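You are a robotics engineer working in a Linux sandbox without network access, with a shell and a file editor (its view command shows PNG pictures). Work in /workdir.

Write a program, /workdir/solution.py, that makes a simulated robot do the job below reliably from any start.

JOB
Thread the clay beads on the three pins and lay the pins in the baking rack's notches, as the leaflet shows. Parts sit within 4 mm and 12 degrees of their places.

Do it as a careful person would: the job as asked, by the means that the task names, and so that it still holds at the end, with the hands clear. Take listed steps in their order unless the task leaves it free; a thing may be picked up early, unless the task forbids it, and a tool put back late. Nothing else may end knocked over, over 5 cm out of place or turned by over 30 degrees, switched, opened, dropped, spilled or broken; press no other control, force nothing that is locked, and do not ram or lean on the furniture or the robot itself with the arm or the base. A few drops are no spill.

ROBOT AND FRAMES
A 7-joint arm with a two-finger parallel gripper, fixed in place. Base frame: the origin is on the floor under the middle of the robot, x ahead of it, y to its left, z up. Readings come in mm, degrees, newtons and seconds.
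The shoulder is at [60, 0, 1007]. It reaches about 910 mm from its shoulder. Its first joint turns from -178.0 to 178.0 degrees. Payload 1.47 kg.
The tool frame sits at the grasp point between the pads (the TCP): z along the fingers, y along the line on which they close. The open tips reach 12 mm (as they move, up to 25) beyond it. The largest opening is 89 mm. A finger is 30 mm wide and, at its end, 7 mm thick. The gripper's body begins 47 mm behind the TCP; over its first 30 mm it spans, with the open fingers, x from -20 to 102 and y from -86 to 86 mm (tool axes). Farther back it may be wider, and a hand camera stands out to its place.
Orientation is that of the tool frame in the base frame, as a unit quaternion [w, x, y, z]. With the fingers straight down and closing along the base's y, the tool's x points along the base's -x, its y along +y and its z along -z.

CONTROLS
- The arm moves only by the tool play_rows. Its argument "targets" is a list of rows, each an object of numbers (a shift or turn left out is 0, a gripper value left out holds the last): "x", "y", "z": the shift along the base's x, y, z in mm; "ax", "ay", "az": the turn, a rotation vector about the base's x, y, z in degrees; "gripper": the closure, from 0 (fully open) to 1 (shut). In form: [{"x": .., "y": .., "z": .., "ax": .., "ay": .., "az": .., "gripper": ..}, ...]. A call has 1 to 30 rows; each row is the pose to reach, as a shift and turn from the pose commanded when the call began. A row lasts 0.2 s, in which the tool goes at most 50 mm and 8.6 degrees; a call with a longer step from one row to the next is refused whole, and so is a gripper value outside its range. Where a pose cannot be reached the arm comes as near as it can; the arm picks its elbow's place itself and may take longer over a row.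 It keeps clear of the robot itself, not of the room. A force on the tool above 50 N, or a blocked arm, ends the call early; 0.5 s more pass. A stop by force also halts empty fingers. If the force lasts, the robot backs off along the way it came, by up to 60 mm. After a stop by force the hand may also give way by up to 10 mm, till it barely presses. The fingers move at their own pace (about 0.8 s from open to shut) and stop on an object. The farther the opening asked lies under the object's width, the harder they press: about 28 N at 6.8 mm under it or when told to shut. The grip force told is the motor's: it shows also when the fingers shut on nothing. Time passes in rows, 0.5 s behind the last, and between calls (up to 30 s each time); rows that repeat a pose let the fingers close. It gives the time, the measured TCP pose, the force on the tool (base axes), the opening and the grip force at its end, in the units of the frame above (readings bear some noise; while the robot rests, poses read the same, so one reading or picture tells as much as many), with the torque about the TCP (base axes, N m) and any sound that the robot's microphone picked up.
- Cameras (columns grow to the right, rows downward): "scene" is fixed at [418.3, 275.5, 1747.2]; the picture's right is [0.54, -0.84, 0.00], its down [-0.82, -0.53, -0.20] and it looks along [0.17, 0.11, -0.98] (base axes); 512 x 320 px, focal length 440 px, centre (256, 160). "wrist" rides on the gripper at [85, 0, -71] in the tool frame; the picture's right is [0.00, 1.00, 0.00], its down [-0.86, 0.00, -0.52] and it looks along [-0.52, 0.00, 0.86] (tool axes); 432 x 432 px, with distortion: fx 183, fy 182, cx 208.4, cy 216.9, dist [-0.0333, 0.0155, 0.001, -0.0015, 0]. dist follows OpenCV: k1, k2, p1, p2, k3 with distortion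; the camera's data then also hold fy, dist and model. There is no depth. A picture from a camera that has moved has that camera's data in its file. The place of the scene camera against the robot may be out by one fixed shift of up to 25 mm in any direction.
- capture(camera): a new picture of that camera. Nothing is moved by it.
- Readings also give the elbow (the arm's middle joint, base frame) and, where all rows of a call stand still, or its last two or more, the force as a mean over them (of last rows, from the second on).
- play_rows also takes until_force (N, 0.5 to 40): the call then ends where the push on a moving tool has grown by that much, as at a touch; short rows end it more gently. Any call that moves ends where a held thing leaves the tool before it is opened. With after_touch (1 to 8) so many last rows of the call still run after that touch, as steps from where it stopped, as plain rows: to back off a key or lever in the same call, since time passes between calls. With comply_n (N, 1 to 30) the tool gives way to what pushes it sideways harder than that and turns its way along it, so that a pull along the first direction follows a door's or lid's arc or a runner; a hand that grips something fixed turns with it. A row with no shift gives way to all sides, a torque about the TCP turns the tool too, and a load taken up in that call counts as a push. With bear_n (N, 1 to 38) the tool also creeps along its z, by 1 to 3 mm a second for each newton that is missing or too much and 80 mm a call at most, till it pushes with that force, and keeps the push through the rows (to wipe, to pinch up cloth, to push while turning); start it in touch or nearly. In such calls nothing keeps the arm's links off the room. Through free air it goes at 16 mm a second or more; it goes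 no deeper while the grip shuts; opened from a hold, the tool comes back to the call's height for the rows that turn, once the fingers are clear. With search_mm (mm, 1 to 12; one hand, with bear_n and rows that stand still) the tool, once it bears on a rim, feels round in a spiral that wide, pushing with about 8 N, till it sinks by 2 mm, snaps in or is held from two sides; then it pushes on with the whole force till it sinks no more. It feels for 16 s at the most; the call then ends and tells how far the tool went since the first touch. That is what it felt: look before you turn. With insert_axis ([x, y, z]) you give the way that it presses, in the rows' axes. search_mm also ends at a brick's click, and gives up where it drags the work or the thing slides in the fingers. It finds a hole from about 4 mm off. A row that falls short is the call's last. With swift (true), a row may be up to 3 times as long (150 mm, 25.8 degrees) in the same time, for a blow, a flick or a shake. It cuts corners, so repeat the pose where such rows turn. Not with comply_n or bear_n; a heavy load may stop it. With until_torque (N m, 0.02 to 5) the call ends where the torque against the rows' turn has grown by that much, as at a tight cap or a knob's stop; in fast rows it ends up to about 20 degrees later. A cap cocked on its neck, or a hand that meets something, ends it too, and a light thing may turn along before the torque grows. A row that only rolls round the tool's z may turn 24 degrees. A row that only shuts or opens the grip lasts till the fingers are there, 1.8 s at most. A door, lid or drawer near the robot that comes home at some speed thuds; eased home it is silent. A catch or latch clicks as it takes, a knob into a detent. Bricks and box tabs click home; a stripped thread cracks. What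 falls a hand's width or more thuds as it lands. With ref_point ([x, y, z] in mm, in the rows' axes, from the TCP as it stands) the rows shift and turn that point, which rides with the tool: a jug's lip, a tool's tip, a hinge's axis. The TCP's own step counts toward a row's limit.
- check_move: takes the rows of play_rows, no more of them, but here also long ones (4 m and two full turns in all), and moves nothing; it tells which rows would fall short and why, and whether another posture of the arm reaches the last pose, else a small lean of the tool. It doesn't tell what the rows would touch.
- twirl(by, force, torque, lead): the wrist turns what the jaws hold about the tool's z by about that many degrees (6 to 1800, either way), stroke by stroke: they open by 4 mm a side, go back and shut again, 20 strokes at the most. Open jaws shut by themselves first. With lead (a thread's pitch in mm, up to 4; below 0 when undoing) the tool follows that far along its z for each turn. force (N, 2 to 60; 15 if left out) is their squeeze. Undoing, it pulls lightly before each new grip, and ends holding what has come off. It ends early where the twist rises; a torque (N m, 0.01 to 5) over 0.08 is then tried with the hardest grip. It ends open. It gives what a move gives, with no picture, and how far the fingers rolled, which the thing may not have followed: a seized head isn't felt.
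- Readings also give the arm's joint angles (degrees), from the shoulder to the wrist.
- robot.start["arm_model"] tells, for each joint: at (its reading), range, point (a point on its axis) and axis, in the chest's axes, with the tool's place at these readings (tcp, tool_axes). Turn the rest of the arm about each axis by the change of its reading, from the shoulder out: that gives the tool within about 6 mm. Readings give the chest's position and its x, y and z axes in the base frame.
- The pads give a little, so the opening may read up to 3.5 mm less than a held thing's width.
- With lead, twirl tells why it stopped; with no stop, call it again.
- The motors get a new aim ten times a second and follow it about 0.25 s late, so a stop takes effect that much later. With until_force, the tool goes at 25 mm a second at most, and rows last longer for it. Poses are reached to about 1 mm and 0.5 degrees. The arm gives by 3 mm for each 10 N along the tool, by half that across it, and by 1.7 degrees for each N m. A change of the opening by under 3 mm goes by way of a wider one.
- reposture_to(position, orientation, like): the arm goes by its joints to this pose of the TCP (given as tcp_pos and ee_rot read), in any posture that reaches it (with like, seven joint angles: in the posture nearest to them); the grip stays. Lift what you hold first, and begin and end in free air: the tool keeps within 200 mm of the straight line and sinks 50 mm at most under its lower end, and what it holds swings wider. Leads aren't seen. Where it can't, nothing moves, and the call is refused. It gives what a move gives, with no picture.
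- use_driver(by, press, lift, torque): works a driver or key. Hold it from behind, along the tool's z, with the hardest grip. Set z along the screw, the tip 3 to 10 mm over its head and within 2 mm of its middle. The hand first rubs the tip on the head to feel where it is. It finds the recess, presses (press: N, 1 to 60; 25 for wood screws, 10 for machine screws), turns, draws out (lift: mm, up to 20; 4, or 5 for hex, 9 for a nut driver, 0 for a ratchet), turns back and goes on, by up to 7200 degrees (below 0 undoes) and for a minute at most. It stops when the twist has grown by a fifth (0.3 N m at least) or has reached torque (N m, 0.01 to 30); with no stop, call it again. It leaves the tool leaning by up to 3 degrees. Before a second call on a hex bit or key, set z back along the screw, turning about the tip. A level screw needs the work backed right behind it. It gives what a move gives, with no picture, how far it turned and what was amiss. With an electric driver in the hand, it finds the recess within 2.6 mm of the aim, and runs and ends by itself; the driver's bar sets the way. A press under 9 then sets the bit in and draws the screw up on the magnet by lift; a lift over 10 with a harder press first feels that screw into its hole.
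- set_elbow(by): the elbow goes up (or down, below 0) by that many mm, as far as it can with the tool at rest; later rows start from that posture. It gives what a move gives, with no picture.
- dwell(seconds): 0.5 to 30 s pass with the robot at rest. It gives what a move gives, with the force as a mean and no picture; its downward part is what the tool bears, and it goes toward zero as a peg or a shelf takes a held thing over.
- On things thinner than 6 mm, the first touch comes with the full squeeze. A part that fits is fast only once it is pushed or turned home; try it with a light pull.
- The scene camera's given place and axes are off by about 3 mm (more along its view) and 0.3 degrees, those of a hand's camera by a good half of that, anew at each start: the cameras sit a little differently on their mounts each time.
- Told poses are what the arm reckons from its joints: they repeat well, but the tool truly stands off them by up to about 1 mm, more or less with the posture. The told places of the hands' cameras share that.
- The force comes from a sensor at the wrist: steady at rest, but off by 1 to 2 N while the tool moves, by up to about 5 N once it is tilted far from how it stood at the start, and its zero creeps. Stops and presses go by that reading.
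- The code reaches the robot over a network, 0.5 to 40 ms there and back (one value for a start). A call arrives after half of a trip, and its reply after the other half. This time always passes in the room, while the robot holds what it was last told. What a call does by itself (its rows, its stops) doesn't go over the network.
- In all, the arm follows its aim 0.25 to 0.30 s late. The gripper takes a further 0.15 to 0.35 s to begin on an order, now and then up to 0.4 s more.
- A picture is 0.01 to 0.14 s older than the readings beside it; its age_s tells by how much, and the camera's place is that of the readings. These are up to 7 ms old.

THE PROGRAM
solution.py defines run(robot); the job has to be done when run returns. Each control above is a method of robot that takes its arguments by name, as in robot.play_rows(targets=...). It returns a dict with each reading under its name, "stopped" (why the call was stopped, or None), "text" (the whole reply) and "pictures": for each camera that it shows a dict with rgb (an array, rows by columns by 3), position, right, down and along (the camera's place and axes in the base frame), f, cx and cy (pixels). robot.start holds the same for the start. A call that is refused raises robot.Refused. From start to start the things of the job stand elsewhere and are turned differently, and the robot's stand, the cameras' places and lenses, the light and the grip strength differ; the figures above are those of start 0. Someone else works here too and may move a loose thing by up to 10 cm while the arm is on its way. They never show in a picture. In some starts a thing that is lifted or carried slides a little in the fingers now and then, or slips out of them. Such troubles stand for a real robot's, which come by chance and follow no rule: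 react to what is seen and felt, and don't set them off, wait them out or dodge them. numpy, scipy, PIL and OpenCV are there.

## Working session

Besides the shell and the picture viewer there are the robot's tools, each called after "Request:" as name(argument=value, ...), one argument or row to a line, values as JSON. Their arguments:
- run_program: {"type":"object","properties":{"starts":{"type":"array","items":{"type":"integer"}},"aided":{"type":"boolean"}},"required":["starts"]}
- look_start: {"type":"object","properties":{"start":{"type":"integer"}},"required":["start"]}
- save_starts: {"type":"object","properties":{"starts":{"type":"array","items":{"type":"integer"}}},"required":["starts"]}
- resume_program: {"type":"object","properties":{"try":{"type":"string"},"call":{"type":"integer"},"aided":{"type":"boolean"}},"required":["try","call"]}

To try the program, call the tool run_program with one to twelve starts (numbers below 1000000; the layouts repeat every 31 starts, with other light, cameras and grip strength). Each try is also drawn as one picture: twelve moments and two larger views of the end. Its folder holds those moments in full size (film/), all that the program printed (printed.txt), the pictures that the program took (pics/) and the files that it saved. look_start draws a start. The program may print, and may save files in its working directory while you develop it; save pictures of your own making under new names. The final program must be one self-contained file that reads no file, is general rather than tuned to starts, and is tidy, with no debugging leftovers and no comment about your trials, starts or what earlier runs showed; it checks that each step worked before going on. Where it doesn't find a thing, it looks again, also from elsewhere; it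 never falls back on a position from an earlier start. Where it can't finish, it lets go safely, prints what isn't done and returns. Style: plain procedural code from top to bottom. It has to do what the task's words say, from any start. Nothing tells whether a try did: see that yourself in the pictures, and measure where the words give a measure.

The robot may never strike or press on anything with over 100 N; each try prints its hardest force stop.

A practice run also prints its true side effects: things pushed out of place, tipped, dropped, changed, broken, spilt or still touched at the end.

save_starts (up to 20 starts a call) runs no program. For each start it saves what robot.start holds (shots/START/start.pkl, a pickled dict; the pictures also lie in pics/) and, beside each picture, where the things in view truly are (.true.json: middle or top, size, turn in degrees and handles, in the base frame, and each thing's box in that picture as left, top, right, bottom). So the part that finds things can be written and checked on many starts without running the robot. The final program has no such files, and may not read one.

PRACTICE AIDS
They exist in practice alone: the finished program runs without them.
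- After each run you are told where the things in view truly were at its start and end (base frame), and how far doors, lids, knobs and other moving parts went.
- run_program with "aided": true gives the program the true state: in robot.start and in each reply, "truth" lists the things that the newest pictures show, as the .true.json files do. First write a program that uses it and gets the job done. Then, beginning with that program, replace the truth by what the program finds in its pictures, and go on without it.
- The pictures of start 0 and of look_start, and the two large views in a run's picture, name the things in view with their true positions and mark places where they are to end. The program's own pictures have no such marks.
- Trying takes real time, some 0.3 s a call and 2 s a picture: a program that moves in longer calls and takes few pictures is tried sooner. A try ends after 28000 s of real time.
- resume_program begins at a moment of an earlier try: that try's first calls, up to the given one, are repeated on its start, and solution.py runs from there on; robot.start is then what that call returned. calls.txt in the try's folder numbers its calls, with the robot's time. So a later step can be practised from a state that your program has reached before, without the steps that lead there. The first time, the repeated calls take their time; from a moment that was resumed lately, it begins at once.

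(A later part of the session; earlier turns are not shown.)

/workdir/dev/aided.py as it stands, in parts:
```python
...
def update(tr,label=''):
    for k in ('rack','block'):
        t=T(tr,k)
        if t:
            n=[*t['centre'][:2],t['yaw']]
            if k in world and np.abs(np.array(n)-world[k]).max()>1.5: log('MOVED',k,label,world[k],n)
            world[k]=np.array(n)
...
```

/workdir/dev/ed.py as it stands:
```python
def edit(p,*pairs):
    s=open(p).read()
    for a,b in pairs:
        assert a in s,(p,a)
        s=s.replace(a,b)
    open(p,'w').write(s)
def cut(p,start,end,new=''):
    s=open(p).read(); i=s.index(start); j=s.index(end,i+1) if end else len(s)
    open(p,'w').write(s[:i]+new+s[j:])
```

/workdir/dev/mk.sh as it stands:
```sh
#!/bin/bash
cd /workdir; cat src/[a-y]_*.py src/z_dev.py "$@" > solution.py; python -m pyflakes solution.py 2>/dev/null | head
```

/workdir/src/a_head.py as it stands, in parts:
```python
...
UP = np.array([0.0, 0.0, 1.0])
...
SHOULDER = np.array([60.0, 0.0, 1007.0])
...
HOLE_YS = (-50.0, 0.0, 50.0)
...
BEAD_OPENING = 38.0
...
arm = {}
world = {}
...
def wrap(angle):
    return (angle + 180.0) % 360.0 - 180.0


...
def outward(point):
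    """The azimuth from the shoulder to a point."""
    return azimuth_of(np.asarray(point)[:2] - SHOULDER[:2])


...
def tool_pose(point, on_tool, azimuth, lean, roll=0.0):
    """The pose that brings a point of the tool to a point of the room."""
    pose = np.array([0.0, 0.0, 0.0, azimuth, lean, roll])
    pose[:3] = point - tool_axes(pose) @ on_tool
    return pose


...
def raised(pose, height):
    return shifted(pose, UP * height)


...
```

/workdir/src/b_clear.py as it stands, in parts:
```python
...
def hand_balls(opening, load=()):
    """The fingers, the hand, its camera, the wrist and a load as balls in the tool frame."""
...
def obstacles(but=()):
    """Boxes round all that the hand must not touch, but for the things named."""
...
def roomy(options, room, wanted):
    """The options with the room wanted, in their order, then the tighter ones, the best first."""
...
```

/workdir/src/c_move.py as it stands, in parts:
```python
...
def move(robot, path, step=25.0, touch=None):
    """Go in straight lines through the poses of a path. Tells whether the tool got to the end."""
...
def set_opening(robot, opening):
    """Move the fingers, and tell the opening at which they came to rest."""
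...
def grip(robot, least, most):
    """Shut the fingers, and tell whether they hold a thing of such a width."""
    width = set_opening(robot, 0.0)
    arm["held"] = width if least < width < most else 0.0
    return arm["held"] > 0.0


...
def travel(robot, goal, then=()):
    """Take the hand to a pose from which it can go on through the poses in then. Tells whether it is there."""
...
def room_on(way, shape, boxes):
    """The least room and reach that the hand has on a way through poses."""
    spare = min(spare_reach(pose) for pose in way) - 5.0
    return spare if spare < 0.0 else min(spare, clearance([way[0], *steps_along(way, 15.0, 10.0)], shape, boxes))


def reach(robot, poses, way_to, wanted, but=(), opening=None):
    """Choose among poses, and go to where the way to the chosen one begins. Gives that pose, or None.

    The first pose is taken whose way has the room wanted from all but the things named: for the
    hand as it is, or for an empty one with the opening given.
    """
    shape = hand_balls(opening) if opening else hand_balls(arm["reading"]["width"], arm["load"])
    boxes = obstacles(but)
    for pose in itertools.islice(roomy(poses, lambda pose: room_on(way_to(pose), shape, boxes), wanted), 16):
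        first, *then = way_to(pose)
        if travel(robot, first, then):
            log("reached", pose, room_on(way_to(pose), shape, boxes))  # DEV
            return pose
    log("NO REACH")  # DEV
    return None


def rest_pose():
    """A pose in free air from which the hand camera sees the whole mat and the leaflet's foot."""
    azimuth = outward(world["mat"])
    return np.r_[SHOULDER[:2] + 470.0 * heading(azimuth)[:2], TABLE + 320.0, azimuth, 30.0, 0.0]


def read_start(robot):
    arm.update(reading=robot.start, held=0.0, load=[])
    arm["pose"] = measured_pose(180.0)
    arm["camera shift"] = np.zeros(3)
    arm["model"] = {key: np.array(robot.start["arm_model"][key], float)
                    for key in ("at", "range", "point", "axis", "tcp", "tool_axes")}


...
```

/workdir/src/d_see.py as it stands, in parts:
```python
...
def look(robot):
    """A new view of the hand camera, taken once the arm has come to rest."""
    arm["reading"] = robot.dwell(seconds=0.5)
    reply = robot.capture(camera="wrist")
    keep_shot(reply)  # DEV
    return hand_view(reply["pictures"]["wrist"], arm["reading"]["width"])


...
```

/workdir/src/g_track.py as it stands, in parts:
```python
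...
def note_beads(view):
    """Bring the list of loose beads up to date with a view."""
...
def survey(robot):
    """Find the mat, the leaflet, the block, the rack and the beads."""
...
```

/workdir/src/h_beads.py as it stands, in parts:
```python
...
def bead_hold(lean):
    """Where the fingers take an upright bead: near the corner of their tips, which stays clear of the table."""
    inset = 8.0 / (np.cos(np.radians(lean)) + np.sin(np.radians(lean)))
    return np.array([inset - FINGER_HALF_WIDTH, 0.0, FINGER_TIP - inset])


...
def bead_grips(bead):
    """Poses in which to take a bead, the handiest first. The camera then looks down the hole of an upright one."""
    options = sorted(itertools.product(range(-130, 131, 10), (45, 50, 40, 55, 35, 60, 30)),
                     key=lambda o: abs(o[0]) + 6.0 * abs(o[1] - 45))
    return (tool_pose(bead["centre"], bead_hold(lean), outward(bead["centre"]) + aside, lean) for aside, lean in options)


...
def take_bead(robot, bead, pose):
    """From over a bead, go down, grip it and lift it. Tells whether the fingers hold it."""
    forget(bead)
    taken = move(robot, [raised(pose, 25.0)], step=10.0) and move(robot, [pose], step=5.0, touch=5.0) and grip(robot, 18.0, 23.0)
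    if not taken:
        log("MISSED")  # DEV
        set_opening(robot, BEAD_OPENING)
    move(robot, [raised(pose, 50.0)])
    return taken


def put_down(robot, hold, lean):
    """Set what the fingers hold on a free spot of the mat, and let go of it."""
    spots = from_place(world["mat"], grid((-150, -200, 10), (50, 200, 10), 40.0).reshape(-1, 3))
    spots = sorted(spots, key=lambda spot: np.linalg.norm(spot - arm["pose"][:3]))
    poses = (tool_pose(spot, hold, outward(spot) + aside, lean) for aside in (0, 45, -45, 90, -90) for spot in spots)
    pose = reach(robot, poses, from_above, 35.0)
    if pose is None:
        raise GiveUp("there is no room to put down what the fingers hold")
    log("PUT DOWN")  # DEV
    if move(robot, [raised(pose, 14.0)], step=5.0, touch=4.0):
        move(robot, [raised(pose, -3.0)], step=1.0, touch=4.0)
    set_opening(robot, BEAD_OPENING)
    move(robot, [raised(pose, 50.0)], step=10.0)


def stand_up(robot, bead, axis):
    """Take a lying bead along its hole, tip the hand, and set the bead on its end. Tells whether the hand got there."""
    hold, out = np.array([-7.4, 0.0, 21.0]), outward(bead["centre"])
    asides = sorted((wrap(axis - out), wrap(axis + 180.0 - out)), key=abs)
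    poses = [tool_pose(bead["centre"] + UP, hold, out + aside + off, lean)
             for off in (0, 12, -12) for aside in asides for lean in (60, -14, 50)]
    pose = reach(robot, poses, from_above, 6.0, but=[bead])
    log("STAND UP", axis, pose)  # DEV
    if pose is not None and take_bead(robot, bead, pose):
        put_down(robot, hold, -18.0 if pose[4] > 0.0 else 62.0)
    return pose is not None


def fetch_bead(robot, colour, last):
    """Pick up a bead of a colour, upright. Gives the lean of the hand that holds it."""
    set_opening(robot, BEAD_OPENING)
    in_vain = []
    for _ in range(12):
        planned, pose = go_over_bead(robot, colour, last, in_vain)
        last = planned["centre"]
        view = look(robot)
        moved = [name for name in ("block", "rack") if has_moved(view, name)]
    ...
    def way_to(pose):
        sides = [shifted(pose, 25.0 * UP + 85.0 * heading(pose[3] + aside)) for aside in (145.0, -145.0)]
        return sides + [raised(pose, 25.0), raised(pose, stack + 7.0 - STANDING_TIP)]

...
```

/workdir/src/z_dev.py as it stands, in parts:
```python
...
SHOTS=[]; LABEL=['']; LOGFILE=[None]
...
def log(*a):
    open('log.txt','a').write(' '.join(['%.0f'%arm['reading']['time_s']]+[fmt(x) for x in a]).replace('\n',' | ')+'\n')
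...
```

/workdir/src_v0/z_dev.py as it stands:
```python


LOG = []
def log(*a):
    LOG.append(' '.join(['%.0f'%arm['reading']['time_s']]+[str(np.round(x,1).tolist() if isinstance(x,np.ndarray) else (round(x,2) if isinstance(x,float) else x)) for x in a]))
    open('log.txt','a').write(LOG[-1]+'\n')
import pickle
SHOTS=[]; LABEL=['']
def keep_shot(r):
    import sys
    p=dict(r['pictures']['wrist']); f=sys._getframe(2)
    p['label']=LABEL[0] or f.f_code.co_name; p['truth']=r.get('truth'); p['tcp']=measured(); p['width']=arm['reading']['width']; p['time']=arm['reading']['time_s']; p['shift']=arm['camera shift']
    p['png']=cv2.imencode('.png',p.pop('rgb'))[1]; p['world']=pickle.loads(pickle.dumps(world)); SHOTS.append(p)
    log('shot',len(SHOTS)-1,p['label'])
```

Request:
run_program(
  starts=[4,8,12,1,27,30],
  aided=true,
)

```text
start 4: the program ran to its end; ended at 213 s after 150 calls; force stops 0; side effects: none; picture: runs/033_start4/film.png
truly, at the start (base frame, mm): steel baking rack middle [632.0, -218.0, 763.0], turned -21.0 degrees; baking pin middle [566.0, 9.0, 818.0], turned -93.0 degrees; red clay bead middle [593.0, -65.0, 750.0], turned 28.0 degrees; white clay bead middle [414.0, -131.0, 750.0], turned -133.0 degrees; red clay bead middle [679.0, -407.0, 750.0], turned 90.0 degrees; baking pin middle [616.0, 6.0, 818.0], turned -93.0 degrees; blue clay bead middle [477.0, -233.0, 750.0], turned 148.0 degrees; yellow clay bead middle [466.0, -99.0, 750.0], turned 144.0 degrees; green clay bead middle [744.0, -237.0, 750.0], turned 73.0 degrees; baking pin middle [666.0, 4.0, 818.0], turned -93.0 degrees; orange clay bead middle [613.0, -400.0, 750.0], turned 14.0 degrees; purple clay bead middle [558.0, -441.0, 750.0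], turned 56.0 degrees; white clay bead middle [461.0, -432.0, 750.0], turned -142.0 degrees; drilled pin block middle [616.0, 6.0, 754.0], turned -93.0 degrees; dark green clay log middle [541.0, 209.0, 760.0], turned -110.0 degrees; medium red clay log middle [625.0, 158.0, 760.0], turned 40.0 degrees
truly, at the end (base frame, mm): steel baking rack middle [632.0, -218.0, 763.0], turned -21.0 degrees; baking pin middle [566.0, 9.0, 818.0], turned -93.0 degrees; red clay bead middle [593.0, -65.0, 750.0], turned 28.0 degrees; white clay bead middle [414.0, -131.0, 750.0], turned -133.0 degrees; red clay bead middle [679.0, -407.0, 750.0], turned 90.0 degrees; baking pin middle [616.0, 6.0, 818.0], turned -93.0 degrees; blue clay bead middle [567.0, 9.0, 849.0], turned -170.0 degrees; yellow clay bead middle [466.0, -99.0, 750.0], turned 144.0 degrees; green clay bead middle [744.0, -237.0, 750.0], turned 73.0 degrees; baking pin middle [666.0, 4.0, 818.0], turned -93.0 degrees; white clay bead middle [461.0, -432.0, 750.0], turned -142.0 degrees; drilled pin block middle [616.0, 6.0, 754.0], turned -93.0 degrees; medium red clay log middle [625.0, 158.0, 760.0], turned 40.0 degrees; curved blue clay log middle [626.0, 236.0, 760.0], turned -165.0 degrees; large blue clay log middle [708.0, 208.0, 760.0], turned -55.0 degrees; square cane former middle [617.0, 345.0, 756.0], turned -90.0 degrees
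The orange bead slipped out of the fingers.
The purple bead slipped out of the fingers.
The blue bead slipped out of the fingers.

start 8: the program ran to its end; ended at 263 s after 168 calls; force stops 0; side effects: none; picture: runs/033_start8/film.png
truly, at the start (base frame, mm): steel baking rack middle [685.0, -131.0, 763.0], turned -77.0 degrees; baking pin middle [615.0, 2.0, 818.0], turned -64.0 degrees; red clay bead middle [629.0, -279.0, 750.0], turned -46.0 degrees; white clay bead middle [611.0, -340.0, 750.0], turned 152.0 degrees; red clay bead middle [805.0, -341.0, 750.0], turned 101.0 degrees; baking pin middle [660.0, 24.0, 818.0], turned -64.0 degrees; blue clay bead middle [698.0, -438.0, 750.0], turned 19.0 degrees; yellow clay bead middle [679.0, -290.0, 750.0], turned -84.0 degrees; green clay bead middle [600.0, -226.0, 750.0], turned -174.0 degrees; baking pin middle [705.0, 45.0, 818.0], turned -64.0 degrees; orange clay bead middle [730.0, -230.0, 750.0], turned 22.0 degrees; purple clay bead middle [493.0, -261.0, 750.0], turned -67.0 degrees; white clay bead middle [490.0, -178.0, 750.0], turned 132.0 degrees; dark green clay log middle [591.0, 259.0, 760.0], turned -110.0 degrees; drilled pin block middle [660.0, 24.0, 754.0], turned -64.0 degrees; medium red clay log middle [675.0, 208.0, 760.0], turned 40.0 degrees
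truly, at the end (base frame, mm): steel baking rack middle [685.0, -131.0, 763.0], turned -77.0 degrees; baking pin middle [615.0, 2.0, 818.0], turned -64.0 degrees; red clay bead middle [629.0, -278.0, 750.0], turned -46.0 degrees; white clay bead middle [612.0, -341.0, 750.0], turned 152.0 degrees; red clay bead middle [805.0, -341.0, 750.0], turned 101.0 degrees; baking pin middle [660.0, 24.0, 818.0], turned -64.0 degrees; blue clay bead middle [698.0, -438.0, 750.0], turned 19.0 degrees; yellow clay bead middle [616.0, 2.0, 809.0], turned -121.0 degrees; green clay bead middle [616.0, 2.0, 829.0], turned -92.0 degrees; baking pin middle [705.0, 45.0, 818.0], turned -64.0 degrees; orange clay bead middle [730.0, -230.0, 750.0], turned 22.0 degrees; purple clay bead middle [616.0, 2.0, 849.0], turned 126.0 degrees; white clay bead middle [490.0, -178.0, 750.0], turned 132.0 degrees; drilled pin block middle [660.0, 24.0, 754.0], turned -64.0 degrees; medium red clay log middle [675.0, 208.0, 760.0], turned 40.0 degrees; bead leaflet middle [907.0, -86.0, 873.0], turned -91.0 degrees
The yellow bead slipped out of the fingers.
The green bead slipped out of the fingers.
The purple bead slipped out of the fingers.

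start 12: the program ran to its end; ended at 283 s after 206 calls; force stops 0; side effects: none; picture: runs/033_start12/film.png
truly, at the start (base frame, mm): steel baking rack middle [494.0, -123.0, 763.0], turned 165.0 degrees; baking pin middle [667.0, -104.0, 818.0], turned -89.0 degrees; red clay bead middle [611.0, -201.0, 750.0], turned -106.0 degrees; white clay bead middle [631.0, -271.0, 750.0], turned 180.0 degrees; red clay bead middle [735.0, -362.0, 750.0], turned -89.0 degrees; baking pin middle [717.0, -103.0, 818.0], turned -89.0 degrees; blue clay bead middle [527.0, -414.0, 750.0], turned 102.0 degrees; yellow clay bead middle [774.0, -213.0, 750.0], turned 175.0 degrees; green clay bead middle [618.0, -405.0, 750.0], turned -123.0 degrees; baking pin middle [767.0, -102.0, 818.0], turned -89.0 degrees; orange clay bead middle [475.0, -470.0, 750.0], turned 0.0 degrees; purple clay bead middle [438.0, -298.0, 750.0], turned 113.0 degrees; white clay bead middle [538.0, -536.0, 750.0], turned 174.0 degrees; dark green clay log middle [591.0, 159.0, 760.0], turned -110.0 degrees; small red clay log middle [563.0, 258.0, 760.0], turned -35.0 degrees; medium red clay log middle [675.0, 108.0, 760.0], turned 40.0 degrees
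truly, at the end (base frame, mm): steel baking rack middle [494.0, -123.0, 763.0], turned 165.0 degrees; baking pin middle [667.0, -104.0, 818.0], turned -89.0 degrees; red clay bead middle [611.0, -201.0, 750.0], turned -106.0 degrees; white clay bead middle [631.0, -271.0, 750.0], turned 180.0 degrees; red clay bead middle [735.0, -362.0, 750.0], turned -89.0 degrees; baking pin middle [717.0, -103.0, 818.0], turned -89.0 degrees; blue clay bead middle [684.0, -564.0, 750.0], turned 68.0 degrees; yellow clay bead middle [774.0, -213.0, 750.0], turned 175.0 degrees; green clay bead middle [618.0, -405.0, 750.0], turned -123.0 degrees; baking pin middle [767.0, -102.0, 818.0], turned -89.0 degrees; orange clay bead middle [668.0, -104.0, 809.0], turned -30.0 degrees; purple clay bead middle [668.0, -104.0, 829.0], turned 164.0 degrees; white clay bead middle [538.0, -536.0, 750.0], turned 174.0 degrees; dark green clay log middle [591.0, 159.0, 760.0], turned -110.0 degrees; medium red clay log middle [675.0, 108.0, 760.0], turned 40.0 degrees; drilled pin block middle [717.0, -103.0, 754.0], turned -89.0 degrees
The orange bead slipped out of the fingers.
The purple bead slipped out of the fingers.
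The blue bead slipped out of the fingers.

start 1: the program ran to its end; ended at 243 s after 203 calls; force stops 0; side effects: none; picture: runs/033_start1/film.png
truly, at the start (base frame, mm): steel baking rack middle [619.0, -270.0, 763.0], turned -97.0 degrees; baking pin middle [617.0, -144.0, 818.0], turned -80.0 degrees; red clay bead middle [492.0, -302.0, 750.0], turned -164.0 degrees; white clay bead middle [677.0, -382.0, 750.0], turned 3.0 degrees; red clay bead middle [378.0, -309.0, 750.0], turned 95.0 degrees; baking pin middle [667.0, -135.0, 818.0], turned -80.0 degrees; blue clay bead middle [416.0, -548.0, 750.0], turned -122.0 degrees; yellow clay bead middle [520.0, -455.0, 750.0], turned -159.0 degrees; green clay bead middle [744.0, -336.0, 750.0], turned -97.0 degrees; baking pin middle [716.0, -126.0, 818.0], turned -80.0 degrees; orange clay bead middle [667.0, -508.0, 750.0], turned 27.0 degrees; purple clay bead middle [611.0, -403.0, 750.0], turned 48.0 degrees; white clay bead middle [500.0, -387.0, 750.0], turned 2.0 degrees
truly, at the end (base frame, mm): steel baking rack middle [619.0, -270.0, 763.0], turned -97.0 degrees; baking pin middle [618.0, -144.0, 818.0], turned -80.0 degrees; red clay bead middle [492.0, -302.0, 750.0], turned -164.0 degrees; white clay bead middle [677.0, -382.0, 750.0], turned 3.0 degrees; red clay bead middle [378.0, -309.0, 750.0], turned 95.0 degrees; baking pin middle [667.0, -135.0, 818.0], turned -80.0 degrees; blue clay bead middle [618.0, -144.0, 809.0], turned -125.0 degrees; yellow clay bead middle [520.0, -455.0, 750.0], turned -159.0 degrees; green clay bead middle [765.0, -362.0, 750.0], turned -143.0 degrees; baking pin middle [716.0, -126.0, 818.0], turned -80.0 degrees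; orange clay bead middle [736.0, -367.0, 750.0], turned -14.0 degrees; purple clay bead middle [611.0, -403.0, 750.0], turned 48.0 degrees; white clay bead middle [500.0, -387.0, 750.0], turned 2.0 degrees; medium red clay log middle [625.0, 58.0, 760.0], turned 40.0 degrees; drilled pin block middle [667.0, -135.0, 754.0], turned -80.0 degrees
The green bead slipped out of the fingers.
The blue bead slipped out of the fingers.
The orange bead slipped out of the fingers.

start 27: the program ran to its end; ended at 290 s after 221 calls; force stops 0; side effects: none; picture: runs/033_start27/film.png
truly, at the start (base frame, mm): steel baking rack middle [562.0, 20.0, 763.0], turned 77.0 degrees; baking pin middle [567.0, 142.0, 818.0], turned -78.0 degrees; red clay bead middle [571.0, -118.0, 750.0], turned -11.0 degrees; white clay bead middle [670.0, -94.0, 750.0], turned 36.0 degrees; red clay bead middle [599.0, -182.0, 750.0], turned -175.0 degrees; baking pin middle [616.0, 153.0, 818.0], turned -78.0 degrees; blue clay bead middle [655.0, -207.0, 750.0], turned -58.0 degrees; yellow clay bead middle [449.0, 153.0, 750.0], turned 134.0 degrees; green clay bead middle [710.0, 38.0, 750.0], turned -42.0 degrees; baking pin middle [664.0, 163.0, 818.0], turned -78.0 degrees; orange clay bead middle [714.0, -202.0, 750.0], turned 25.0 degrees; purple clay bead middle [514.0, -180.0, 750.0], turned 171.0 degrees; white clay bead middle [538.0, -297.0, 750.0], turned 8.0 degrees; drilled pin block middle [616.0, 153.0, 754.0], turned -78.0 degrees
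truly, at the end (base frame, mm): steel baking rack middle [562.0, 20.0, 763.0], turned 77.0 degrees; baking pin middle [567.0, 142.0, 818.0], turned -78.0 degrees; red clay bead middle [571.0, -118.0, 750.0], turned -11.0 degrees; white clay bead middle [670.0, -94.0, 750.0], turned 36.0 degrees; red clay bead middle [599.0, -182.0, 750.0], turned -175.0 degrees; baking pin middle [616.0, 153.0, 818.0], turned -78.0 degrees; blue clay bead middle [747.0, -199.0, 750.0], turned 130.0 degrees; yellow clay bead middle [449.0, 153.0, 750.0], turned 134.0 degrees; baking pin middle [664.0, 163.0, 818.0], turned -78.0 degrees; orange clay bead middle [567.0, 143.0, 829.0], turned 158.0 degrees; purple clay bead middle [514.0, -180.0, 750.0], turned 171.0 degrees; white clay bead middle [538.0, -297.0, 750.0], turned 8.0 degrees; drilled pin block middle [616.0, 153.0, 754.0], turned -78.0 degrees; medium red clay log middle [625.0, 358.0, 760.0], turned 40.0 degrees; dark green clay log middle [541.0, 409.0, 760.0], turned -110.0 degrees; curved blue clay log middle [626.0, 436.0, 760.0], turned -165.0 degrees
The green bead slipped out of the fingers.
The blue bead slipped out of the fingers.
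The orange bead slipped out of the fingers.

start 30: the program ran to its end; ended at 213 s after 164 calls; force stops 0; side effects: none; picture: runs/033_start30/film.png
truly, at the start (base frame, mm): steel baking rack middle [601.0, -201.0, 763.0], turned -83.0 degrees; baking pin middle [582.0, -10.0, 818.0], turned -63.0 degrees; red clay bead middle [609.0, -373.0, 750.0], turned -43.0 degrees; white clay bead middle [720.0, -347.0, 750.0], turned -48.0 degrees; red clay bead middle [445.0, -176.0, 750.0], turned -119.0 degrees; baking pin middle [626.0, 12.0, 818.0], turned -63.0 degrees; blue clay bead middle [608.0, -413.0, 750.0], turned 2.0 degrees; yellow clay bead middle [612.0, -472.0, 750.0], turned 134.0 degrees; green clay bead middle [727.0, -118.0, 750.0], turned -161.0 degrees; baking pin middle [671.0, 35.0, 818.0], turned -63.0 degrees; orange clay bead middle [537.0, -472.0, 750.0], turned -141.0 degrees; purple clay bead middle [431.0, -129.0, 750.0], turned -130.0 degrees; white clay bead middle [721.0, -265.0, 750.0], turned 0.0 degrees; dark green clay log middle [541.0, 209.0, 760.0], turned -110.0 degrees; medium red clay log middle [625.0, 158.0, 760.0], turned 40.0 degrees; drilled pin block middle [626.0, 12.0, 754.0], turned -63.0 degrees
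truly, at the end (base frame, mm): steel baking rack middle [601.0, -201.0, 763.0], turned -83.0 degrees; red clay bead middle [609.0, -373.0, 750.0], turned -43.0 degrees; white clay bead middle [720.0, -347.0, 750.0], turned -48.0 degrees; red clay bead middle [445.0, -176.0, 750.0], turned -119.0 degrees; baking pin middle [626.0, 12.0, 818.0], turned -63.0 degrees; blue clay bead middle [608.0, -413.0, 750.0], turned 2.0 degrees; yellow clay bead middle [609.0, -523.0, 750.0], turned -164.0 degrees; baking pin middle [671.0, 35.0, 818.0], turned -63.0 degrees; orange clay bead middle [537.0, -472.0, 750.0], turned -141.0 degrees; purple clay bead middle [582.0, -11.0, 829.0], turned 129.0 degrees; white clay bead middle [721.0, -265.0, 750.0], turned 0.0 degrees; drilled pin block middle [626.0, 12.0, 754.0], turned -63.0 degrees; medium red clay log middle [625.0, 158.0, 760.0], turned 40.0 degrees; curved blue clay log middle [626.0, 236.0, 760.0], turned -165.0 degrees; large blue clay log middle [708.0, 208.0, 760.0], turned -55.0 degrees; bead leaflet middle [877.0, -207.0, 873.0], turned -88.0 degrees
The yellow bead slipped out of the fingers.
The green bead slipped out of the fingers.
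The purple bead slipped out of the fingers.
```

```bash
cd /workdir && for d in runs/033*; do echo == $d; grep -E "DROP|STAND|PUT|MISSED|NO REACH|BUMP|CRASH|NOT THR|GONE" $d/log.txt | cut -c1-110 | head -24; done
```

```text
== runs/033_start1
38 DROP green -0.38
47 NO REACH
47 STAND UP 129.98 None
108 DROP NOT recovered no green bead is to be seen where the hand can get at it
121 DROP blue 4.85
157 DROP recovered
170 DROP orange 56.92
179 NO REACH
179 STAND UP 62.65 None
242 DROP NOT recovered no orange bead is to be seen where the hand can get at it
== runs/033_start12
44 DROP orange -4.50
58 STAND UP 50.08 [395.2, -506.6, 767.9, -129.9, 60.0, 0.0]
67 PUT DOWN
108 DROP recovered
123 DROP purple 30.52
134 STAND UP 167.46 [300.8, -288.4, 767.9, -12.5, 60.0, 0.0]
149 PUT DOWN
192 DROP recovered
207 DROP blue 59.96
226 NO REACH
226 STAND UP 144.08 None
283 DROP NOT recovered no blue bead is to be seen where the hand can get at it
== runs/033_start27
40 DROP green -12.13
52 STAND UP 114.79 [708.7, 57.0, 769.6, -65.2, -14.0, 0.0]
63 PUT DOWN
109 DROP recovered
124 DROP blue 9.27
132 NO REACH
132 STAND UP -138.94 None
192 DROP NOT recovered no blue bead is to be seen where the hand can get at it
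208 DROP orange 50.81
224 STAND UP 114.70 [683.8, -122.9, 769.6, 114.7, -14.0, 0.0]
236 PUT DOWN
252 GONE orange [511.9, -111.5, 750.0]
290 DROP recovered
== runs/033_start30
45 DROP yellow -22.59
49 NO REACH
106 DROP NOT recovered no yellow bead is to be seen where the hand can get at it
122 DROP green 2.86
131 GONE green [721.6, -165.7, 750.0]
164 DROP recovered
180 DROP purple 98.82
214 DROP recovered
== runs/033_start4
44 DROP orange -28.61
81 DROP recovered
97 DROP purple 20.48
133 DROP recovered
148 DROP blue 95.23
160 STAND UP 151.98 [534.3, -195.6, 769.6, -28.0, -14.0, 0.0]
170 PUT DOWN
213 DROP recovered
== runs/033_start8
48 DROP yellow -3.83
60 STAND UP -138.23 [616.8, -314.1, 769.6, -126.2, -14.0, 0.0]
71 PUT DOWN
115 DROP recovered
131 DROP green 34.70
132 NO REACH
132 NO REACH
132 NO REACH
156 STAND UP 80.29 [545.4, -39.3, 769.6, -99.7, -14.0, 0.0]
168 PUT DOWN
212 DROP recovered
228 DROP purple 77.33
263 DROP recovered
```

```bash
cd /workdir && python3 - <<'E'
import sys; sys.path.insert(0,'dev')
from ed import *
cut('src/h_beads.py','def stand_up(','def fetch_bead(','''def stand_up(robot, bead, axis):
    """Take a lying bead along its hole, tip the hand, and set the bead on its end.

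    Where the hand cannot take it so, it only brings it to a freer spot. Tells whether the hand got at it.
    """
    hold, out = np.array([-7.4, 0.0, 21.0]), outward(bead["centre"])
    asides = sorted((wrap(axis - out), wrap(axis + 180.0 - out)), key=abs)
    poses = [tool_pose(bead["centre"] + UP, hold, out + aside + off, lean)
             for off in (0, 12, -12) for aside in asides for lean in (60, -14, 50)]
    pose = reach(robot, poses, from_above, 6.0, but=[bead])
    log("STAND UP", axis, pose)  # DEV
    if pose is None:
        pose = reach(robot, bead_grips(bead), from_above, 6.0, but=[bead])
        if pose is not None and take_bead(robot, bead, pose):
            put_down(robot, bead_hold(pose[4]), pose[4])
    elif take_bead(robot, bead, pose):
        put_down(robot, hold, -18.0 if pose[4] > 0.0 else 62.0)
    return pose is not None


''')
edit('src/h_beads.py',('''    spots = sorted(spots, key=lambda spot: np.linalg.norm(spot - arm["pose"][:3]))
''','''    spots = sorted(spots, key=lambda spot: np.linalg.norm(spot - (arm["pose"][:3] + 2.0 * rest_pose()[:3]) / 3.0))
'''),
('''    taken = move(robot, [raised(pose, 25.0)], step=10.0) and move(robot, [pose], step=5.0, touch=5.0) and grip(robot, 18.0, 23.0)
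''','''    down = move(robot, [raised(pose, 25.0)], step=10.0) and move(robot, [pose], step=5.0, touch=5.0)
    taken = down and grip(robot, 18.0, 23.0 if bead["upright"] else 26.0)
'''))
E
dev/mk.sh dev/x_drop3.py
```

```text
(no output)
```

Request:
run_program(
  starts=[1,27,12,2],
  aided=true,
)

```text
start 1: the program ran to its end; ended at 275 s after 197 calls; force stops 0; side effects: none; picture: runs/034_start1/film.png
truly, at the start (base frame, mm): steel baking rack middle [619.0, -270.0, 763.0], turned -97.0 degrees; baking pin middle [617.0, -144.0, 818.0], turned -80.0 degrees; red clay bead middle [492.0, -302.0, 750.0], turned -164.0 degrees; white clay bead middle [677.0, -382.0, 750.0], turned 3.0 degrees; red clay bead middle [378.0, -309.0, 750.0], turned 95.0 degrees; baking pin middle [667.0, -135.0, 818.0], turned -80.0 degrees; blue clay bead middle [416.0, -548.0, 750.0], turned -122.0 degrees; yellow clay bead middle [520.0, -455.0, 750.0], turned -159.0 degrees; green clay bead middle [744.0, -336.0, 750.0], turned -97.0 degrees; baking pin middle [716.0, -126.0, 818.0], turned -80.0 degrees; orange clay bead middle [667.0, -508.0, 750.0], turned 27.0 degrees; purple clay bead middle [611.0, -403.0, 750.0], turned 48.0 degrees; white clay bead middle [500.0, -387.0, 750.0], turned 2.0 degrees
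truly, at the end (base frame, mm): steel baking rack middle [619.0, -270.0, 763.0], turned -97.0 degrees; baking pin middle [618.0, -145.0, 818.0], turned -79.0 degrees; red clay bead middle [492.0, -302.0, 750.0], turned -164.0 degrees; white clay bead middle [677.0, -382.0, 750.0], turned 3.0 degrees; red clay bead middle [378.0, -309.0, 750.0], turned 95.0 degrees; baking pin middle [667.0, -135.0, 818.0], turned -80.0 degrees; yellow clay bead middle [520.0, -455.0, 750.0], turned -159.0 degrees; baking pin middle [716.0, -126.0, 818.0], turned -80.0 degrees; orange clay bead middle [618.0, -145.0, 849.0], turned -89.0 degrees; purple clay bead middle [611.0, -403.0, 750.0], turned 48.0 degrees; white clay bead middle [500.0, -387.0, 750.0], turned 2.0 degrees; drilled pin block middle [667.0, -135.0, 754.0], turned -80.0 degrees; bead leaflet middle [876.0, -285.0, 873.0], turned -90.0 degrees; large blue clay log middle [708.0, 108.0, 760.0], turned -55.0 degrees
The green bead slipped out of the fingers.
The blue bead slipped out of the fingers.
The orange bead slipped out of the fingers.

start 27: the program ran to its end; ended at 205 s after 143 calls; force stops 0; side effects: none; picture: runs/034_start27/film.png
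truly, at the start (base frame, mm): steel baking rack middle [562.0, 20.0, 763.0], turned 77.0 degrees; baking pin middle [567.0, 142.0, 818.0], turned -78.0 degrees; red clay bead middle [571.0, -118.0, 750.0], turned -11.0 degrees; white clay bead middle [670.0, -94.0, 750.0], turned 36.0 degrees; red clay bead middle [599.0, -182.0, 750.0], turned -175.0 degrees; baking pin middle [616.0, 153.0, 818.0], turned -78.0 degrees; blue clay bead middle [655.0, -207.0, 750.0], turned -58.0 degrees; yellow clay bead middle [449.0, 153.0, 750.0], turned 134.0 degrees; green clay bead middle [710.0, 38.0, 750.0], turned -42.0 degrees; baking pin middle [664.0, 163.0, 818.0], turned -78.0 degrees; orange clay bead middle [714.0, -202.0, 750.0], turned 25.0 degrees; purple clay bead middle [514.0, -180.0, 750.0], turned 171.0 degrees; white clay bead middle [538.0, -297.0, 750.0], turned 8.0 degrees; drilled pin block middle [616.0, 153.0, 754.0], turned -78.0 degrees
truly, at the end (base frame, mm): steel baking rack middle [562.0, 20.0, 763.0], turned 77.0 degrees; red clay bead middle [571.0, -118.0, 750.0], turned -11.0 degrees; white clay bead middle [670.0, -94.0, 750.0], turned 36.0 degrees; red clay bead middle [599.0, -182.0, 750.0], turned -175.0 degrees; baking pin middle [616.0, 153.0, 818.0], turned -78.0 degrees; blue clay bead middle [655.0, -207.0, 750.0], turned -58.0 degrees; yellow clay bead middle [476.0, 120.0, 750.0], turned -141.0 degrees; green clay bead middle [566.0, 143.0, 809.0], turned 13.0 degrees; baking pin middle [664.0, 163.0, 818.0], turned -78.0 degrees; orange clay bead middle [714.0, -202.0, 750.0], turned 25.0 degrees; purple clay bead middle [568.0, 142.0, 829.0], turned -37.0 degrees; white clay bead middle [538.0, -297.0, 750.0], turned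 8.0 degrees; drilled pin block middle [616.0, 153.0, 754.0], turned -78.0 degrees; medium red clay log middle [625.0, 358.0, 760.0], turned 40.0 degrees; dark green clay log middle [541.0, 409.0, 760.0], turned -110.0 degrees; curved blue clay log middle [626.0, 436.0, 760.0], turned -165.0 degrees
The yellow bead slipped out of the fingers.
The green bead slipped out of the fingers.
The purple bead slipped out of the fingers.

start 12: the program ran to its end; ended at 246 s after 162 calls; force stops 0; side effects: none; picture: runs/034_start12/film.png
truly, at the start (base frame, mm): steel baking rack middle [494.0, -123.0, 763.0], turned 165.0 degrees; baking pin middle [667.0, -104.0, 818.0], turned -89.0 degrees; red clay bead middle [611.0, -201.0, 750.0], turned -106.0 degrees; white clay bead middle [631.0, -271.0, 750.0], turned 180.0 degrees; red clay bead middle [735.0, -362.0, 750.0], turned -89.0 degrees; baking pin middle [717.0, -103.0, 818.0], turned -89.0 degrees; blue clay bead middle [527.0, -414.0, 750.0], turned 102.0 degrees; yellow clay bead middle [774.0, -213.0, 750.0], turned 175.0 degrees; green clay bead middle [618.0, -405.0, 750.0], turned -123.0 degrees; baking pin middle [767.0, -102.0, 818.0], turned -89.0 degrees; orange clay bead middle [475.0, -470.0, 750.0], turned 0.0 degrees; purple clay bead middle [438.0, -298.0, 750.0], turned 113.0 degrees; white clay bead middle [538.0, -536.0, 750.0], turned 174.0 degrees; dark green clay log middle [591.0, 159.0, 760.0], turned -110.0 degrees; small red clay log middle [563.0, 258.0, 760.0], turned -35.0 degrees; medium red clay log middle [675.0, 108.0, 760.0], turned 40.0 degrees
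truly, at the end (base frame, mm): steel baking rack middle [494.0, -123.0, 763.0], turned 165.0 degrees; baking pin middle [667.0, -104.0, 818.0], turned -89.0 degrees; red clay bead middle [611.0, -201.0, 750.0], turned -106.0 degrees; white clay bead middle [631.0, -271.0, 750.0], turned 180.0 degrees; red clay bead middle [735.0, -362.0, 750.0], turned -89.0 degrees; baking pin middle [717.0, -103.0, 818.0], turned -89.0 degrees; blue clay bead middle [668.0, -104.0, 849.0], turned 91.0 degrees; yellow clay bead middle [774.0, -213.0, 750.0], turned 175.0 degrees; green clay bead middle [618.0, -405.0, 750.0], turned -123.0 degrees; baking pin middle [767.0, -102.0, 818.0], turned -89.0 degrees; orange clay bead middle [668.0, -104.0, 809.0], turned -141.0 degrees; purple clay bead middle [668.0, -104.0, 829.0], turned 77.0 degrees; white clay bead middle [538.0, -536.0, 750.0], turned 174.0 degrees; drilled pin block middle [717.0, -103.0, 754.0], turned -89.0 degrees; medium red clay log middle [675.0, 108.0, 760.0], turned 40.0 degrees; bead leaflet middle [926.0, -178.0, 873.0], turned -89.0 degrees
The orange bead slipped out of the fingers.
The purple bead slipped out of the fingers.
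The blue bead slipped out of the fingers.

start 2: the program ran to its end; ended at 291 s after 212 calls; force stops 0; side effects: none; picture: runs/034_start2/film.png
truly, at the start (base frame, mm): steel baking rack middle [610.0, 63.0, 763.0], turned -95.0 degrees; baking pin middle [572.0, 165.0, 818.0], turned -90.0 degrees; red clay bead middle [569.0, -53.0, 750.0], turned -141.0 degrees; white clay bead middle [622.0, -66.0, 750.0], turned 169.0 degrees; red clay bead middle [627.0, 236.0, 750.0], turned 107.0 degrees; baking pin middle [622.0, 165.0, 818.0], turned -90.0 degrees; blue clay bead middle [648.0, -24.0, 750.0], turned 136.0 degrees; yellow clay bead middle [421.0, -203.0, 750.0], turned -93.0 degrees; green clay bead middle [555.0, -106.0, 750.0], turned -129.0 degrees; baking pin middle [672.0, 165.0, 818.0], turned -90.0 degrees; orange clay bead middle [471.0, 109.0, 750.0], turned 16.0 degrees; purple clay bead middle [463.0, 8.0, 750.0], turned 173.0 degrees; white clay bead middle [694.0, -210.0, 750.0], turned 2.0 degrees; drilled pin block middle [622.0, 165.0, 754.0], turned -90.0 degrees; dark green clay log middle [541.0, 409.0, 760.0], turned -110.0 degrees; medium red clay log middle [625.0, 358.0, 760.0], turned 40.0 degrees
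truly, at the end (base frame, mm): steel baking rack middle [610.0, 63.0, 763.0], turned -95.0 degrees; baking pin middle [572.0, 165.0, 818.0], turned -90.0 degrees; red clay bead middle [570.0, -52.0, 750.0], turned -142.0 degrees; white clay bead middle [622.0, -66.0, 750.0], turned 169.0 degrees; red clay bead middle [627.0, 236.0, 750.0], turned 107.0 degrees; baking pin middle [622.0, 165.0, 818.0], turned -90.0 degrees; blue clay bead middle [573.0, 165.0, 829.0], turned 11.0 degrees; yellow clay bead middle [421.0, -203.0, 750.0], turned -93.0 degrees; green clay bead middle [573.0, 165.0, 809.0], turned -149.0 degrees; baking pin middle [672.0, 165.0, 818.0], turned -90.0 degrees; orange clay bead middle [573.0, 165.0, 849.0], turned 143.0 degrees; purple clay bead middle [463.0, 8.0, 750.0], turned 173.0 degrees; white clay bead middle [694.0, -210.0, 750.0], turned 2.0 degrees; drilled pin block middle [622.0, 165.0, 754.0], turned -90.0 degrees; medium red clay log middle [625.0, 358.0, 760.0], turned 40.0 degrees; dark green clay log middle [541.0, 409.0, 760.0], turned -110.0 degrees
The green bead slipped out of the fingers.
The blue bead slipped out of the fingers.
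The orange bead slipped out of the fingers.
```

```bash
cd /workdir && for d in runs/034*; do echo == $d; grep -E "DROP|STAND|PUT|MISSED|NO REACH|BUMP|CRASH|NOT THR|GONE" $d/log.txt | cut -c1-110 | head -24; done
```

```text
== runs/034_start1
40 DROP green -0.38
73 DROP recovered
86 DROP blue 4.85
98 STAND UP 103.87 [258.5, -602.9, 767.9, -76.1, 60.0, 0.0]
108 PUT DOWN
149 DROP recovered
165 DROP orange 56.92
172 NO REACH
172 STAND UP 64.77 None
178 MISSED
187 NO REACH
187 STAND UP 55.51 None
198 PUT DOWN
220 STAND UP 60.80 [470.0, -227.7, 767.9, 60.8, 60.0, 0.0]
236 PUT DOWN
275 DROP recovered
== runs/034_start12
45 DROP orange -10.26
58 STAND UP 58.71 [383.9, -492.2, 769.6, 58.7, -14.0, 0.0]
73 PUT DOWN
116 DROP recovered
131 DROP purple 11.60
143 STAND UP 51.25 [310.0, -373.0, 769.6, -128.7, -14.0, 0.0]
154 PUT DOWN
199 DROP recovered
213 DROP blue 35.21
246 DROP recovered
== runs/034_start2
46 DROP green -16.45
61 STAND UP 77.99 [543.9, -89.3, 769.6, -102.0, -14.0, 0.0]
72 PUT DOWN
118 DROP recovered
132 DROP blue 22.30
148 STAND UP 150.67 [622.1, -18.2, 769.6, -41.3, -14.0, 0.0]
159 PUT DOWN
175 GONE blue [513.5, -75.3, 750.0]
213 DROP recovered
228 DROP orange 62.40
238 STAND UP 61.64 [468.2, 159.9, 767.9, 61.6, 60.0, 0.0]
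249 PUT DOWN
291 DROP recovered
== runs/034_start27
43 DROP yellow -22.95
58 STAND UP 108.82 [458.3, 126.9, 767.9, -71.2, 60.0, 0.0]
63 NO REACH
63 DROP NOT recovered there is no room to put down what the fingers hold
83 DROP green 37.56
120 DROP recovered
134 DROP purple 50.57
146 STAND UP 66.58 [376.5, -273.7, 769.6, 66.6, -14.0, 0.0]
159 PUT DOWN
205 DROP recovered
```

```bash
cd /workdir && grep -A32 "STAND UP 108" runs/034_start27/log.txt | cut -c1-190 | head -34; grep -A26 "STAND UP 79.67" runs/032_start4/log.txt | cut -c1-170 | head -14
```

```text
58 STAND UP 108.82 [458.3, 126.9, 767.9, -71.2, 60.0, 0.0]
59 at [458.3, 126.9, 792.9, -71.2, 60.0, -0.0] [-0.4, 0.4, 0.3, 0.0, -0.0, 0.1] [45.0, 58.0, 3.0, 93.0, 126.0, -78.0, -25.0] [0.1, 0.3, -0.2] 37.70 
61 at [458.3, 126.9, 767.9, -71.2, 60.0, 0.0] [0.1, -0.1, -0.4, 0.2, -0.0, 0.0] [45.0, 62.0, 3.0, 91.0, 126.0, -76.0, -23.0] [0.0, 0.3, 0.1] 37.70 
62 grip 0.00 20.30 27.70 [0.1, 0.4, -0.1]
63 at [458.3, 126.9, 817.9, -71.2, 60.0, 0.0] [-0.1, -0.0, -0.4, 0.1, 0.0, -0.0] [44.0, 54.0, 4.0, 95.0, 126.0, -79.0, -26.0] [-0.1, 0.5, -0.3] 20.30 
63 no route [480.7, -85.1, 817.7, -55.2, -18.0, 0.0] True
63 no route [468.0, 178.6, 817.7, 111.9, -18.0, 0.0] True
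63 no route [467.0, 218.1, 817.7, 116.5, -18.0, 0.0] True
63 no route [470.6, -87.3, 817.7, -100.2, -18.0, 0.0] True
63 no route [486.3, -76.4, 817.7, -10.2, -18.0, 0.0] True
63 no route [469.1, 138.9, 817.7, 107.0, -18.0, 0.0] True
63 no route [479.7, -125.8, 817.7, -60.4, -18.0, 0.0] True
63 no route [485.1, 212.0, 817.7, 26.5, -18.0, 0.0] True
63 no route [510.8, -87.4, 817.7, -99.3, -18.0, 0.0] True
63 no route [486.0, -117.6, 817.7, -15.4, -18.0, 0.0] True
63 no route [478.3, 178.4, 817.7, 66.9, -18.0, 0.0] True
63 no route [469.4, -127.0, 817.7, -105.4, -18.0, 0.0] True
63 no route [520.9, -85.0, 817.7, -54.3, -18.0, 0.0] True
63 no route [526.4, -76.2, 817.7, -9.3, -18.0, 0.0] True
63 no route [644.7, -147.2, 817.7, 30.0, -18.0, 0.0] True
63 no route [509.7, -127.1, 817.7, -104.1, -18.0, 0.0] True
63 NO REACH
63 DROP NOT recovered there is no room to put down what the fingers hold
69 grip 38.00 38.50 0.00 [0.0, 0.4, -0.4]
69 leg [45.0, 41.0, 1.0, 97.0, 128.0, -84.0, -37.0]
70 at [458.2, 126.9, 920.0, -71.1, 60.0, -0.0] [-0.0, -0.3, 0.6, 0.1, -0.2, 0.1] [44.0, 41.0, 3.0, 97.0, 128.0, -84.0, -36.0] [-0.2, 0.3, 0.0] 38.50 
70 leg [24.0, 37.0, 1.0, 110.0, 64.0, -53.0, -18.0]
72 at [703.5, 57.2, 944.3, -28.5, 70.4, 12.9] [-0.1, -0.6, -0.1, -0.4, -0.0, -0.2] [25.0, 37.0, 0.0, 110.0, 65.0, -52.0, -18.0] [-0.1, -0.3, -0.1] 38.50 
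72 leg [3.0, 34.0, 0.0, 122.0, 0.0, -21.0, -0.0]
74 at [702.8, 38.7, 820.3, 3.4, 45.0, 0.0] [-0.5, 0.7, 0.0, 0.2, 0.1, -0.0] [2.0, 34.0, 2.0, 123.0, 2.0, -21.0, -3.0] [0.1, -0.1, 0.1] 38.50 
74 reached [702.8, 38.7, 770.3, 3.4, 45.0, 0.0] 10.78
75 shot 8 fetch_bead<fetch_bead
75 bead green 1.94 [-0.3, 0.1, -0.0] err [-0.4, 1.2, 0.0] tilt 0
295 STAND UP 79.67 [548.0, -83.3, 770.2, 79.7, 50.0, 0.0]
296 at [548.0, -83.3, 795.2, 79.7, 50.0, 0.0] [0.3, 0.3, 0.3, 0.0, 0.1, 0.2] [-31.0, 64.0, -1.0, 69.0, -132.0, -77.0, 44.0] [0.3, -0.1, 0.4] 37.60 
298 at [548.0, -83.3, 770.2, 79.7, 50.0, 0.0] [0.1, 0.2, -0.1, 0.1, 0.0, 0.1] [-31.0, 68.0, -1.0, 67.0, -132.0, -76.0, 43.0] [0.5, 0.0, 0.2] 37.60 
299 grip 0.00 20.40 23.00 [0.3, 0.0, 0.3]
300 at [548.0, -83.3, 820.2, 79.7, 50.0, 0.0] [0.1, 0.2, -0.3, 0.0, -0.0, 0.2] [-31.0, 61.0, -2.0, 70.0, -132.0, -79.0, 45.0] [0.3, -0.1, 0.0] 20.40 
300 no route [484.3, -282.5, 817.7, -33.7, -18.0, 0.0] True
300 no route [483.8, -323.2, 817.7, -37.3, -18.0, 0.0] True
300 no route [477.6, -207.7, 817.7, -70.3, -18.0, 0.0] True
300 no route [476.6, -248.0, 817.7, -74.6, -18.0, 0.0] True
300 no route [475.7, -288.3, 817.7, -78.7, -18.0, 0.0] True
300 no route [518.3, -182.6, 817.7, 66.7, -18.0, 0.0] True
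300 no route [478.8, -182.8, 817.7, 64.7, -18.0, 0.0] True
300 no route [479.7, -223.2, 817.7, 60.4, -18.0, 0.0] True
300 no route [480.5, -263.7, 817.7, 56.3, -18.0, 0.0] True
```

```bash
cd /workdir && python3 - <<'E'
import sys; sys.path.insert(0,'dev')
from ed import *
cut('src/c_move.py','def reach(','def rest_pose(','''def reach(robot, poses, way_to, wanted, but=(), opening=None):
    """Choose among poses, and go to where the way to the chosen one begins. Gives that pose, or None.

    The first pose is taken whose way has the room wanted from all but the things named: for the
    hand as it is, or for an empty one with the opening given. If no route leads to any of them
    from here, they are tried again from the rest pose.
    """
    def got_to(pose):
        first, *then = way_to(pose)
        return travel(robot, first, then)

    shape = hand_balls(opening) if opening else hand_balls(arm["reading"]["width"], arm["load"])
    boxes, tried = obstacles(but), []
    for pose in itertools.islice(roomy(poses, lambda pose: room_on(way_to(pose), shape, boxes), wanted), 16):
        if got_to(pose):
            log("reached", pose, room_on(way_to(pose), shape, boxes))  # DEV
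            return pose
        tried.append(pose)
    log("NO REACH", len(tried))  # DEV
    return next(filter(got_to, tried), None) if tried and travel(robot, rest_pose()) else None


''')
E
cat > dev/x_drop4.py <<'E'

def run(robot):
    read_start(robot); world.clear(); world.update(beads=[], laid=[], standing={hole: [] for hole in HOLE_YS})
    try:
        survey(robot); set_opening(robot,BEAD_OPENING)
        for bead,aside in zip(sorted(world['beads'],key=lambda b:np.linalg.norm(b['centre']-SHOULDER))[:3],(-88,95,-110)):
            pose=reach(robot,[tool_pose(bead['centre'],bead_hold(60),outward(bead['centre'])+a,60) for a in (aside,-aside)],from_above,6.0,but=[bead])
            log('DROP test',pose)
            if pose is not None and take_bead(robot,bead,pose):
                put_down(robot,bead_hold(60),-5.0); log('DROP done'); note_beads(look(robot))
    except Exception: log('CRASH',traceback.format_exc()[-300:])
    finally: pickle.dump(SHOTS,open('shots.pkl','wb'))
E
dev/mk.sh dev/x_drop4.py; python3 dev/final.py /tmp/f.py
```

```text
unused top: []
UNDEFINED in laid_beads {'offsets'}
lines 1538 long: [28, 807, 847, 1027, 1151, 1351, 1459, 1526]
```

Request:
run_program(
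  starts=[27,4],
  aided=true,
)

```text
start 27: the program ran to its end; ended at 59 s after 32 calls; force stops 0; side effects: none; picture: runs/035_start27/film.png
truly, at the start (base frame, mm): steel baking rack middle [562.0, 20.0, 763.0], turned 77.0 degrees; baking pin middle [567.0, 142.0, 818.0], turned -78.0 degrees; red clay bead middle [571.0, -118.0, 750.0], turned -11.0 degrees; white clay bead middle [670.0, -94.0, 750.0], turned 36.0 degrees; red clay bead middle [599.0, -182.0, 750.0], turned -175.0 degrees; baking pin middle [616.0, 153.0, 818.0], turned -78.0 degrees; blue clay bead middle [655.0, -207.0, 750.0], turned -58.0 degrees; yellow clay bead middle [449.0, 153.0, 750.0], turned 134.0 degrees; green clay bead middle [710.0, 38.0, 750.0], turned -42.0 degrees; baking pin middle [664.0, 163.0, 818.0], turned -78.0 degrees; orange clay bead middle [714.0, -202.0, 750.0], turned 25.0 degrees; purple clay bead middle [514.0, -180.0, 750.0], turned 171.0 degrees; white clay bead middle [538.0, -297.0, 750.0], turned 8.0 degrees; drilled pin block middle [616.0, 153.0, 754.0], turned -78.0 degrees
truly, at the end (base frame, mm): steel baking rack middle [562.0, 20.0, 763.0], turned 77.0 degrees; baking pin middle [567.0, 142.0, 818.0], turned -78.0 degrees; red clay bead middle [571.0, -118.0, 750.0], turned -11.0 degrees; white clay bead middle [670.0, -94.0, 750.0], turned 36.0 degrees; red clay bead middle [599.0, -182.0, 750.0], turned -175.0 degrees; baking pin middle [616.0, 153.0, 818.0], turned -78.0 degrees; blue clay bead middle [655.0, -207.0, 750.0], turned -58.0 degrees; yellow clay bead middle [449.0, 153.0, 750.0], turned 134.0 degrees; green clay bead middle [710.0, 38.0, 750.0], turned -42.0 degrees; baking pin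 middle [664.0, 163.0, 818.0], turned -78.0 degrees; orange clay bead middle [714.0, -202.0, 750.0], turned 25.0 degrees; purple clay bead middle [477.0, -111.0, 750.0], turned -107.0 degrees; white clay bead middle [538.0, -297.0, 750.0], turned 8.0 degrees; drilled pin block middle [616.0, 153.0, 754.0], turned -78.0 degrees; bead leaflet middle [868.0, 14.0, 873.0], turned -89.0 degrees

start 4: the program ran to its end; ended at 83 s after 52 calls; force stops 0; side effects: none; picture: runs/035_start4/film.png
truly, at the start (base frame, mm): steel baking rack middle [632.0, -218.0, 763.0], turned -21.0 degrees; baking pin middle [566.0, 9.0, 818.0], turned -93.0 degrees; red clay bead middle [593.0, -65.0, 750.0], turned 28.0 degrees; white clay bead middle [414.0, -131.0, 750.0], turned -133.0 degrees; red clay bead middle [679.0, -407.0, 750.0], turned 90.0 degrees; baking pin middle [616.0, 6.0, 818.0], turned -93.0 degrees; blue clay bead middle [477.0, -233.0, 750.0], turned 148.0 degrees; yellow clay bead middle [466.0, -99.0, 750.0], turned 144.0 degrees; green clay bead middle [744.0, -237.0, 750.0], turned 73.0 degrees; baking pin middle [666.0, 4.0, 818.0], turned -93.0 degrees; orange clay bead middle [613.0, -400.0, 750.0], turned 14.0 degrees; purple clay bead middle [558.0, -441.0, 750.0], turned 56.0 degrees; white clay bead middle [461.0, -432.0, 750.0], turned -142.0 degrees; drilled pin block middle [616.0, 6.0, 754.0], turned -93.0 degrees; dark green clay log middle [541.0, 209.0, 760.0], turned -110.0 degrees; medium red clay log middle [625.0, 158.0, 760.0], turned 40.0 degrees
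truly, at the end (base frame, mm): steel baking rack middle [632.0, -218.0, 763.0], turned -21.0 degrees; baking pin middle [566.0, 9.0, 818.0], turned -93.0 degrees; red clay bead middle [593.0, -65.0, 750.0], turned 28.0 degrees; white clay bead middle [477.0, -319.0, 750.0], turned 69.0 degrees; red clay bead middle [679.0, -407.0, 750.0], turned 90.0 degrees; baking pin middle [616.0, 6.0, 818.0], turned -93.0 degrees; blue clay bead middle [480.0, -274.0, 750.0], turned 54.0 degrees; yellow clay bead middle [466.0, -99.0, 750.0], turned 144.0 degrees; green clay bead middle [744.0, -237.0, 750.0], turned 73.0 degrees; baking pin middle [666.0, 4.0, 818.0], turned -93.0 degrees; orange clay bead middle [613.0, -400.0, 750.0], turned 14.0 degrees; purple clay bead middle [558.0, -441.0, 750.0], turned 56.0 degrees; white clay bead middle [461.0, -432.0, 750.0], turned -142.0 degrees; drilled pin block middle [616.0, 6.0, 754.0], turned -93.0 degrees; bead leaflet middle [879.0, -210.0, 873.0], turned -90.0 degrees
```

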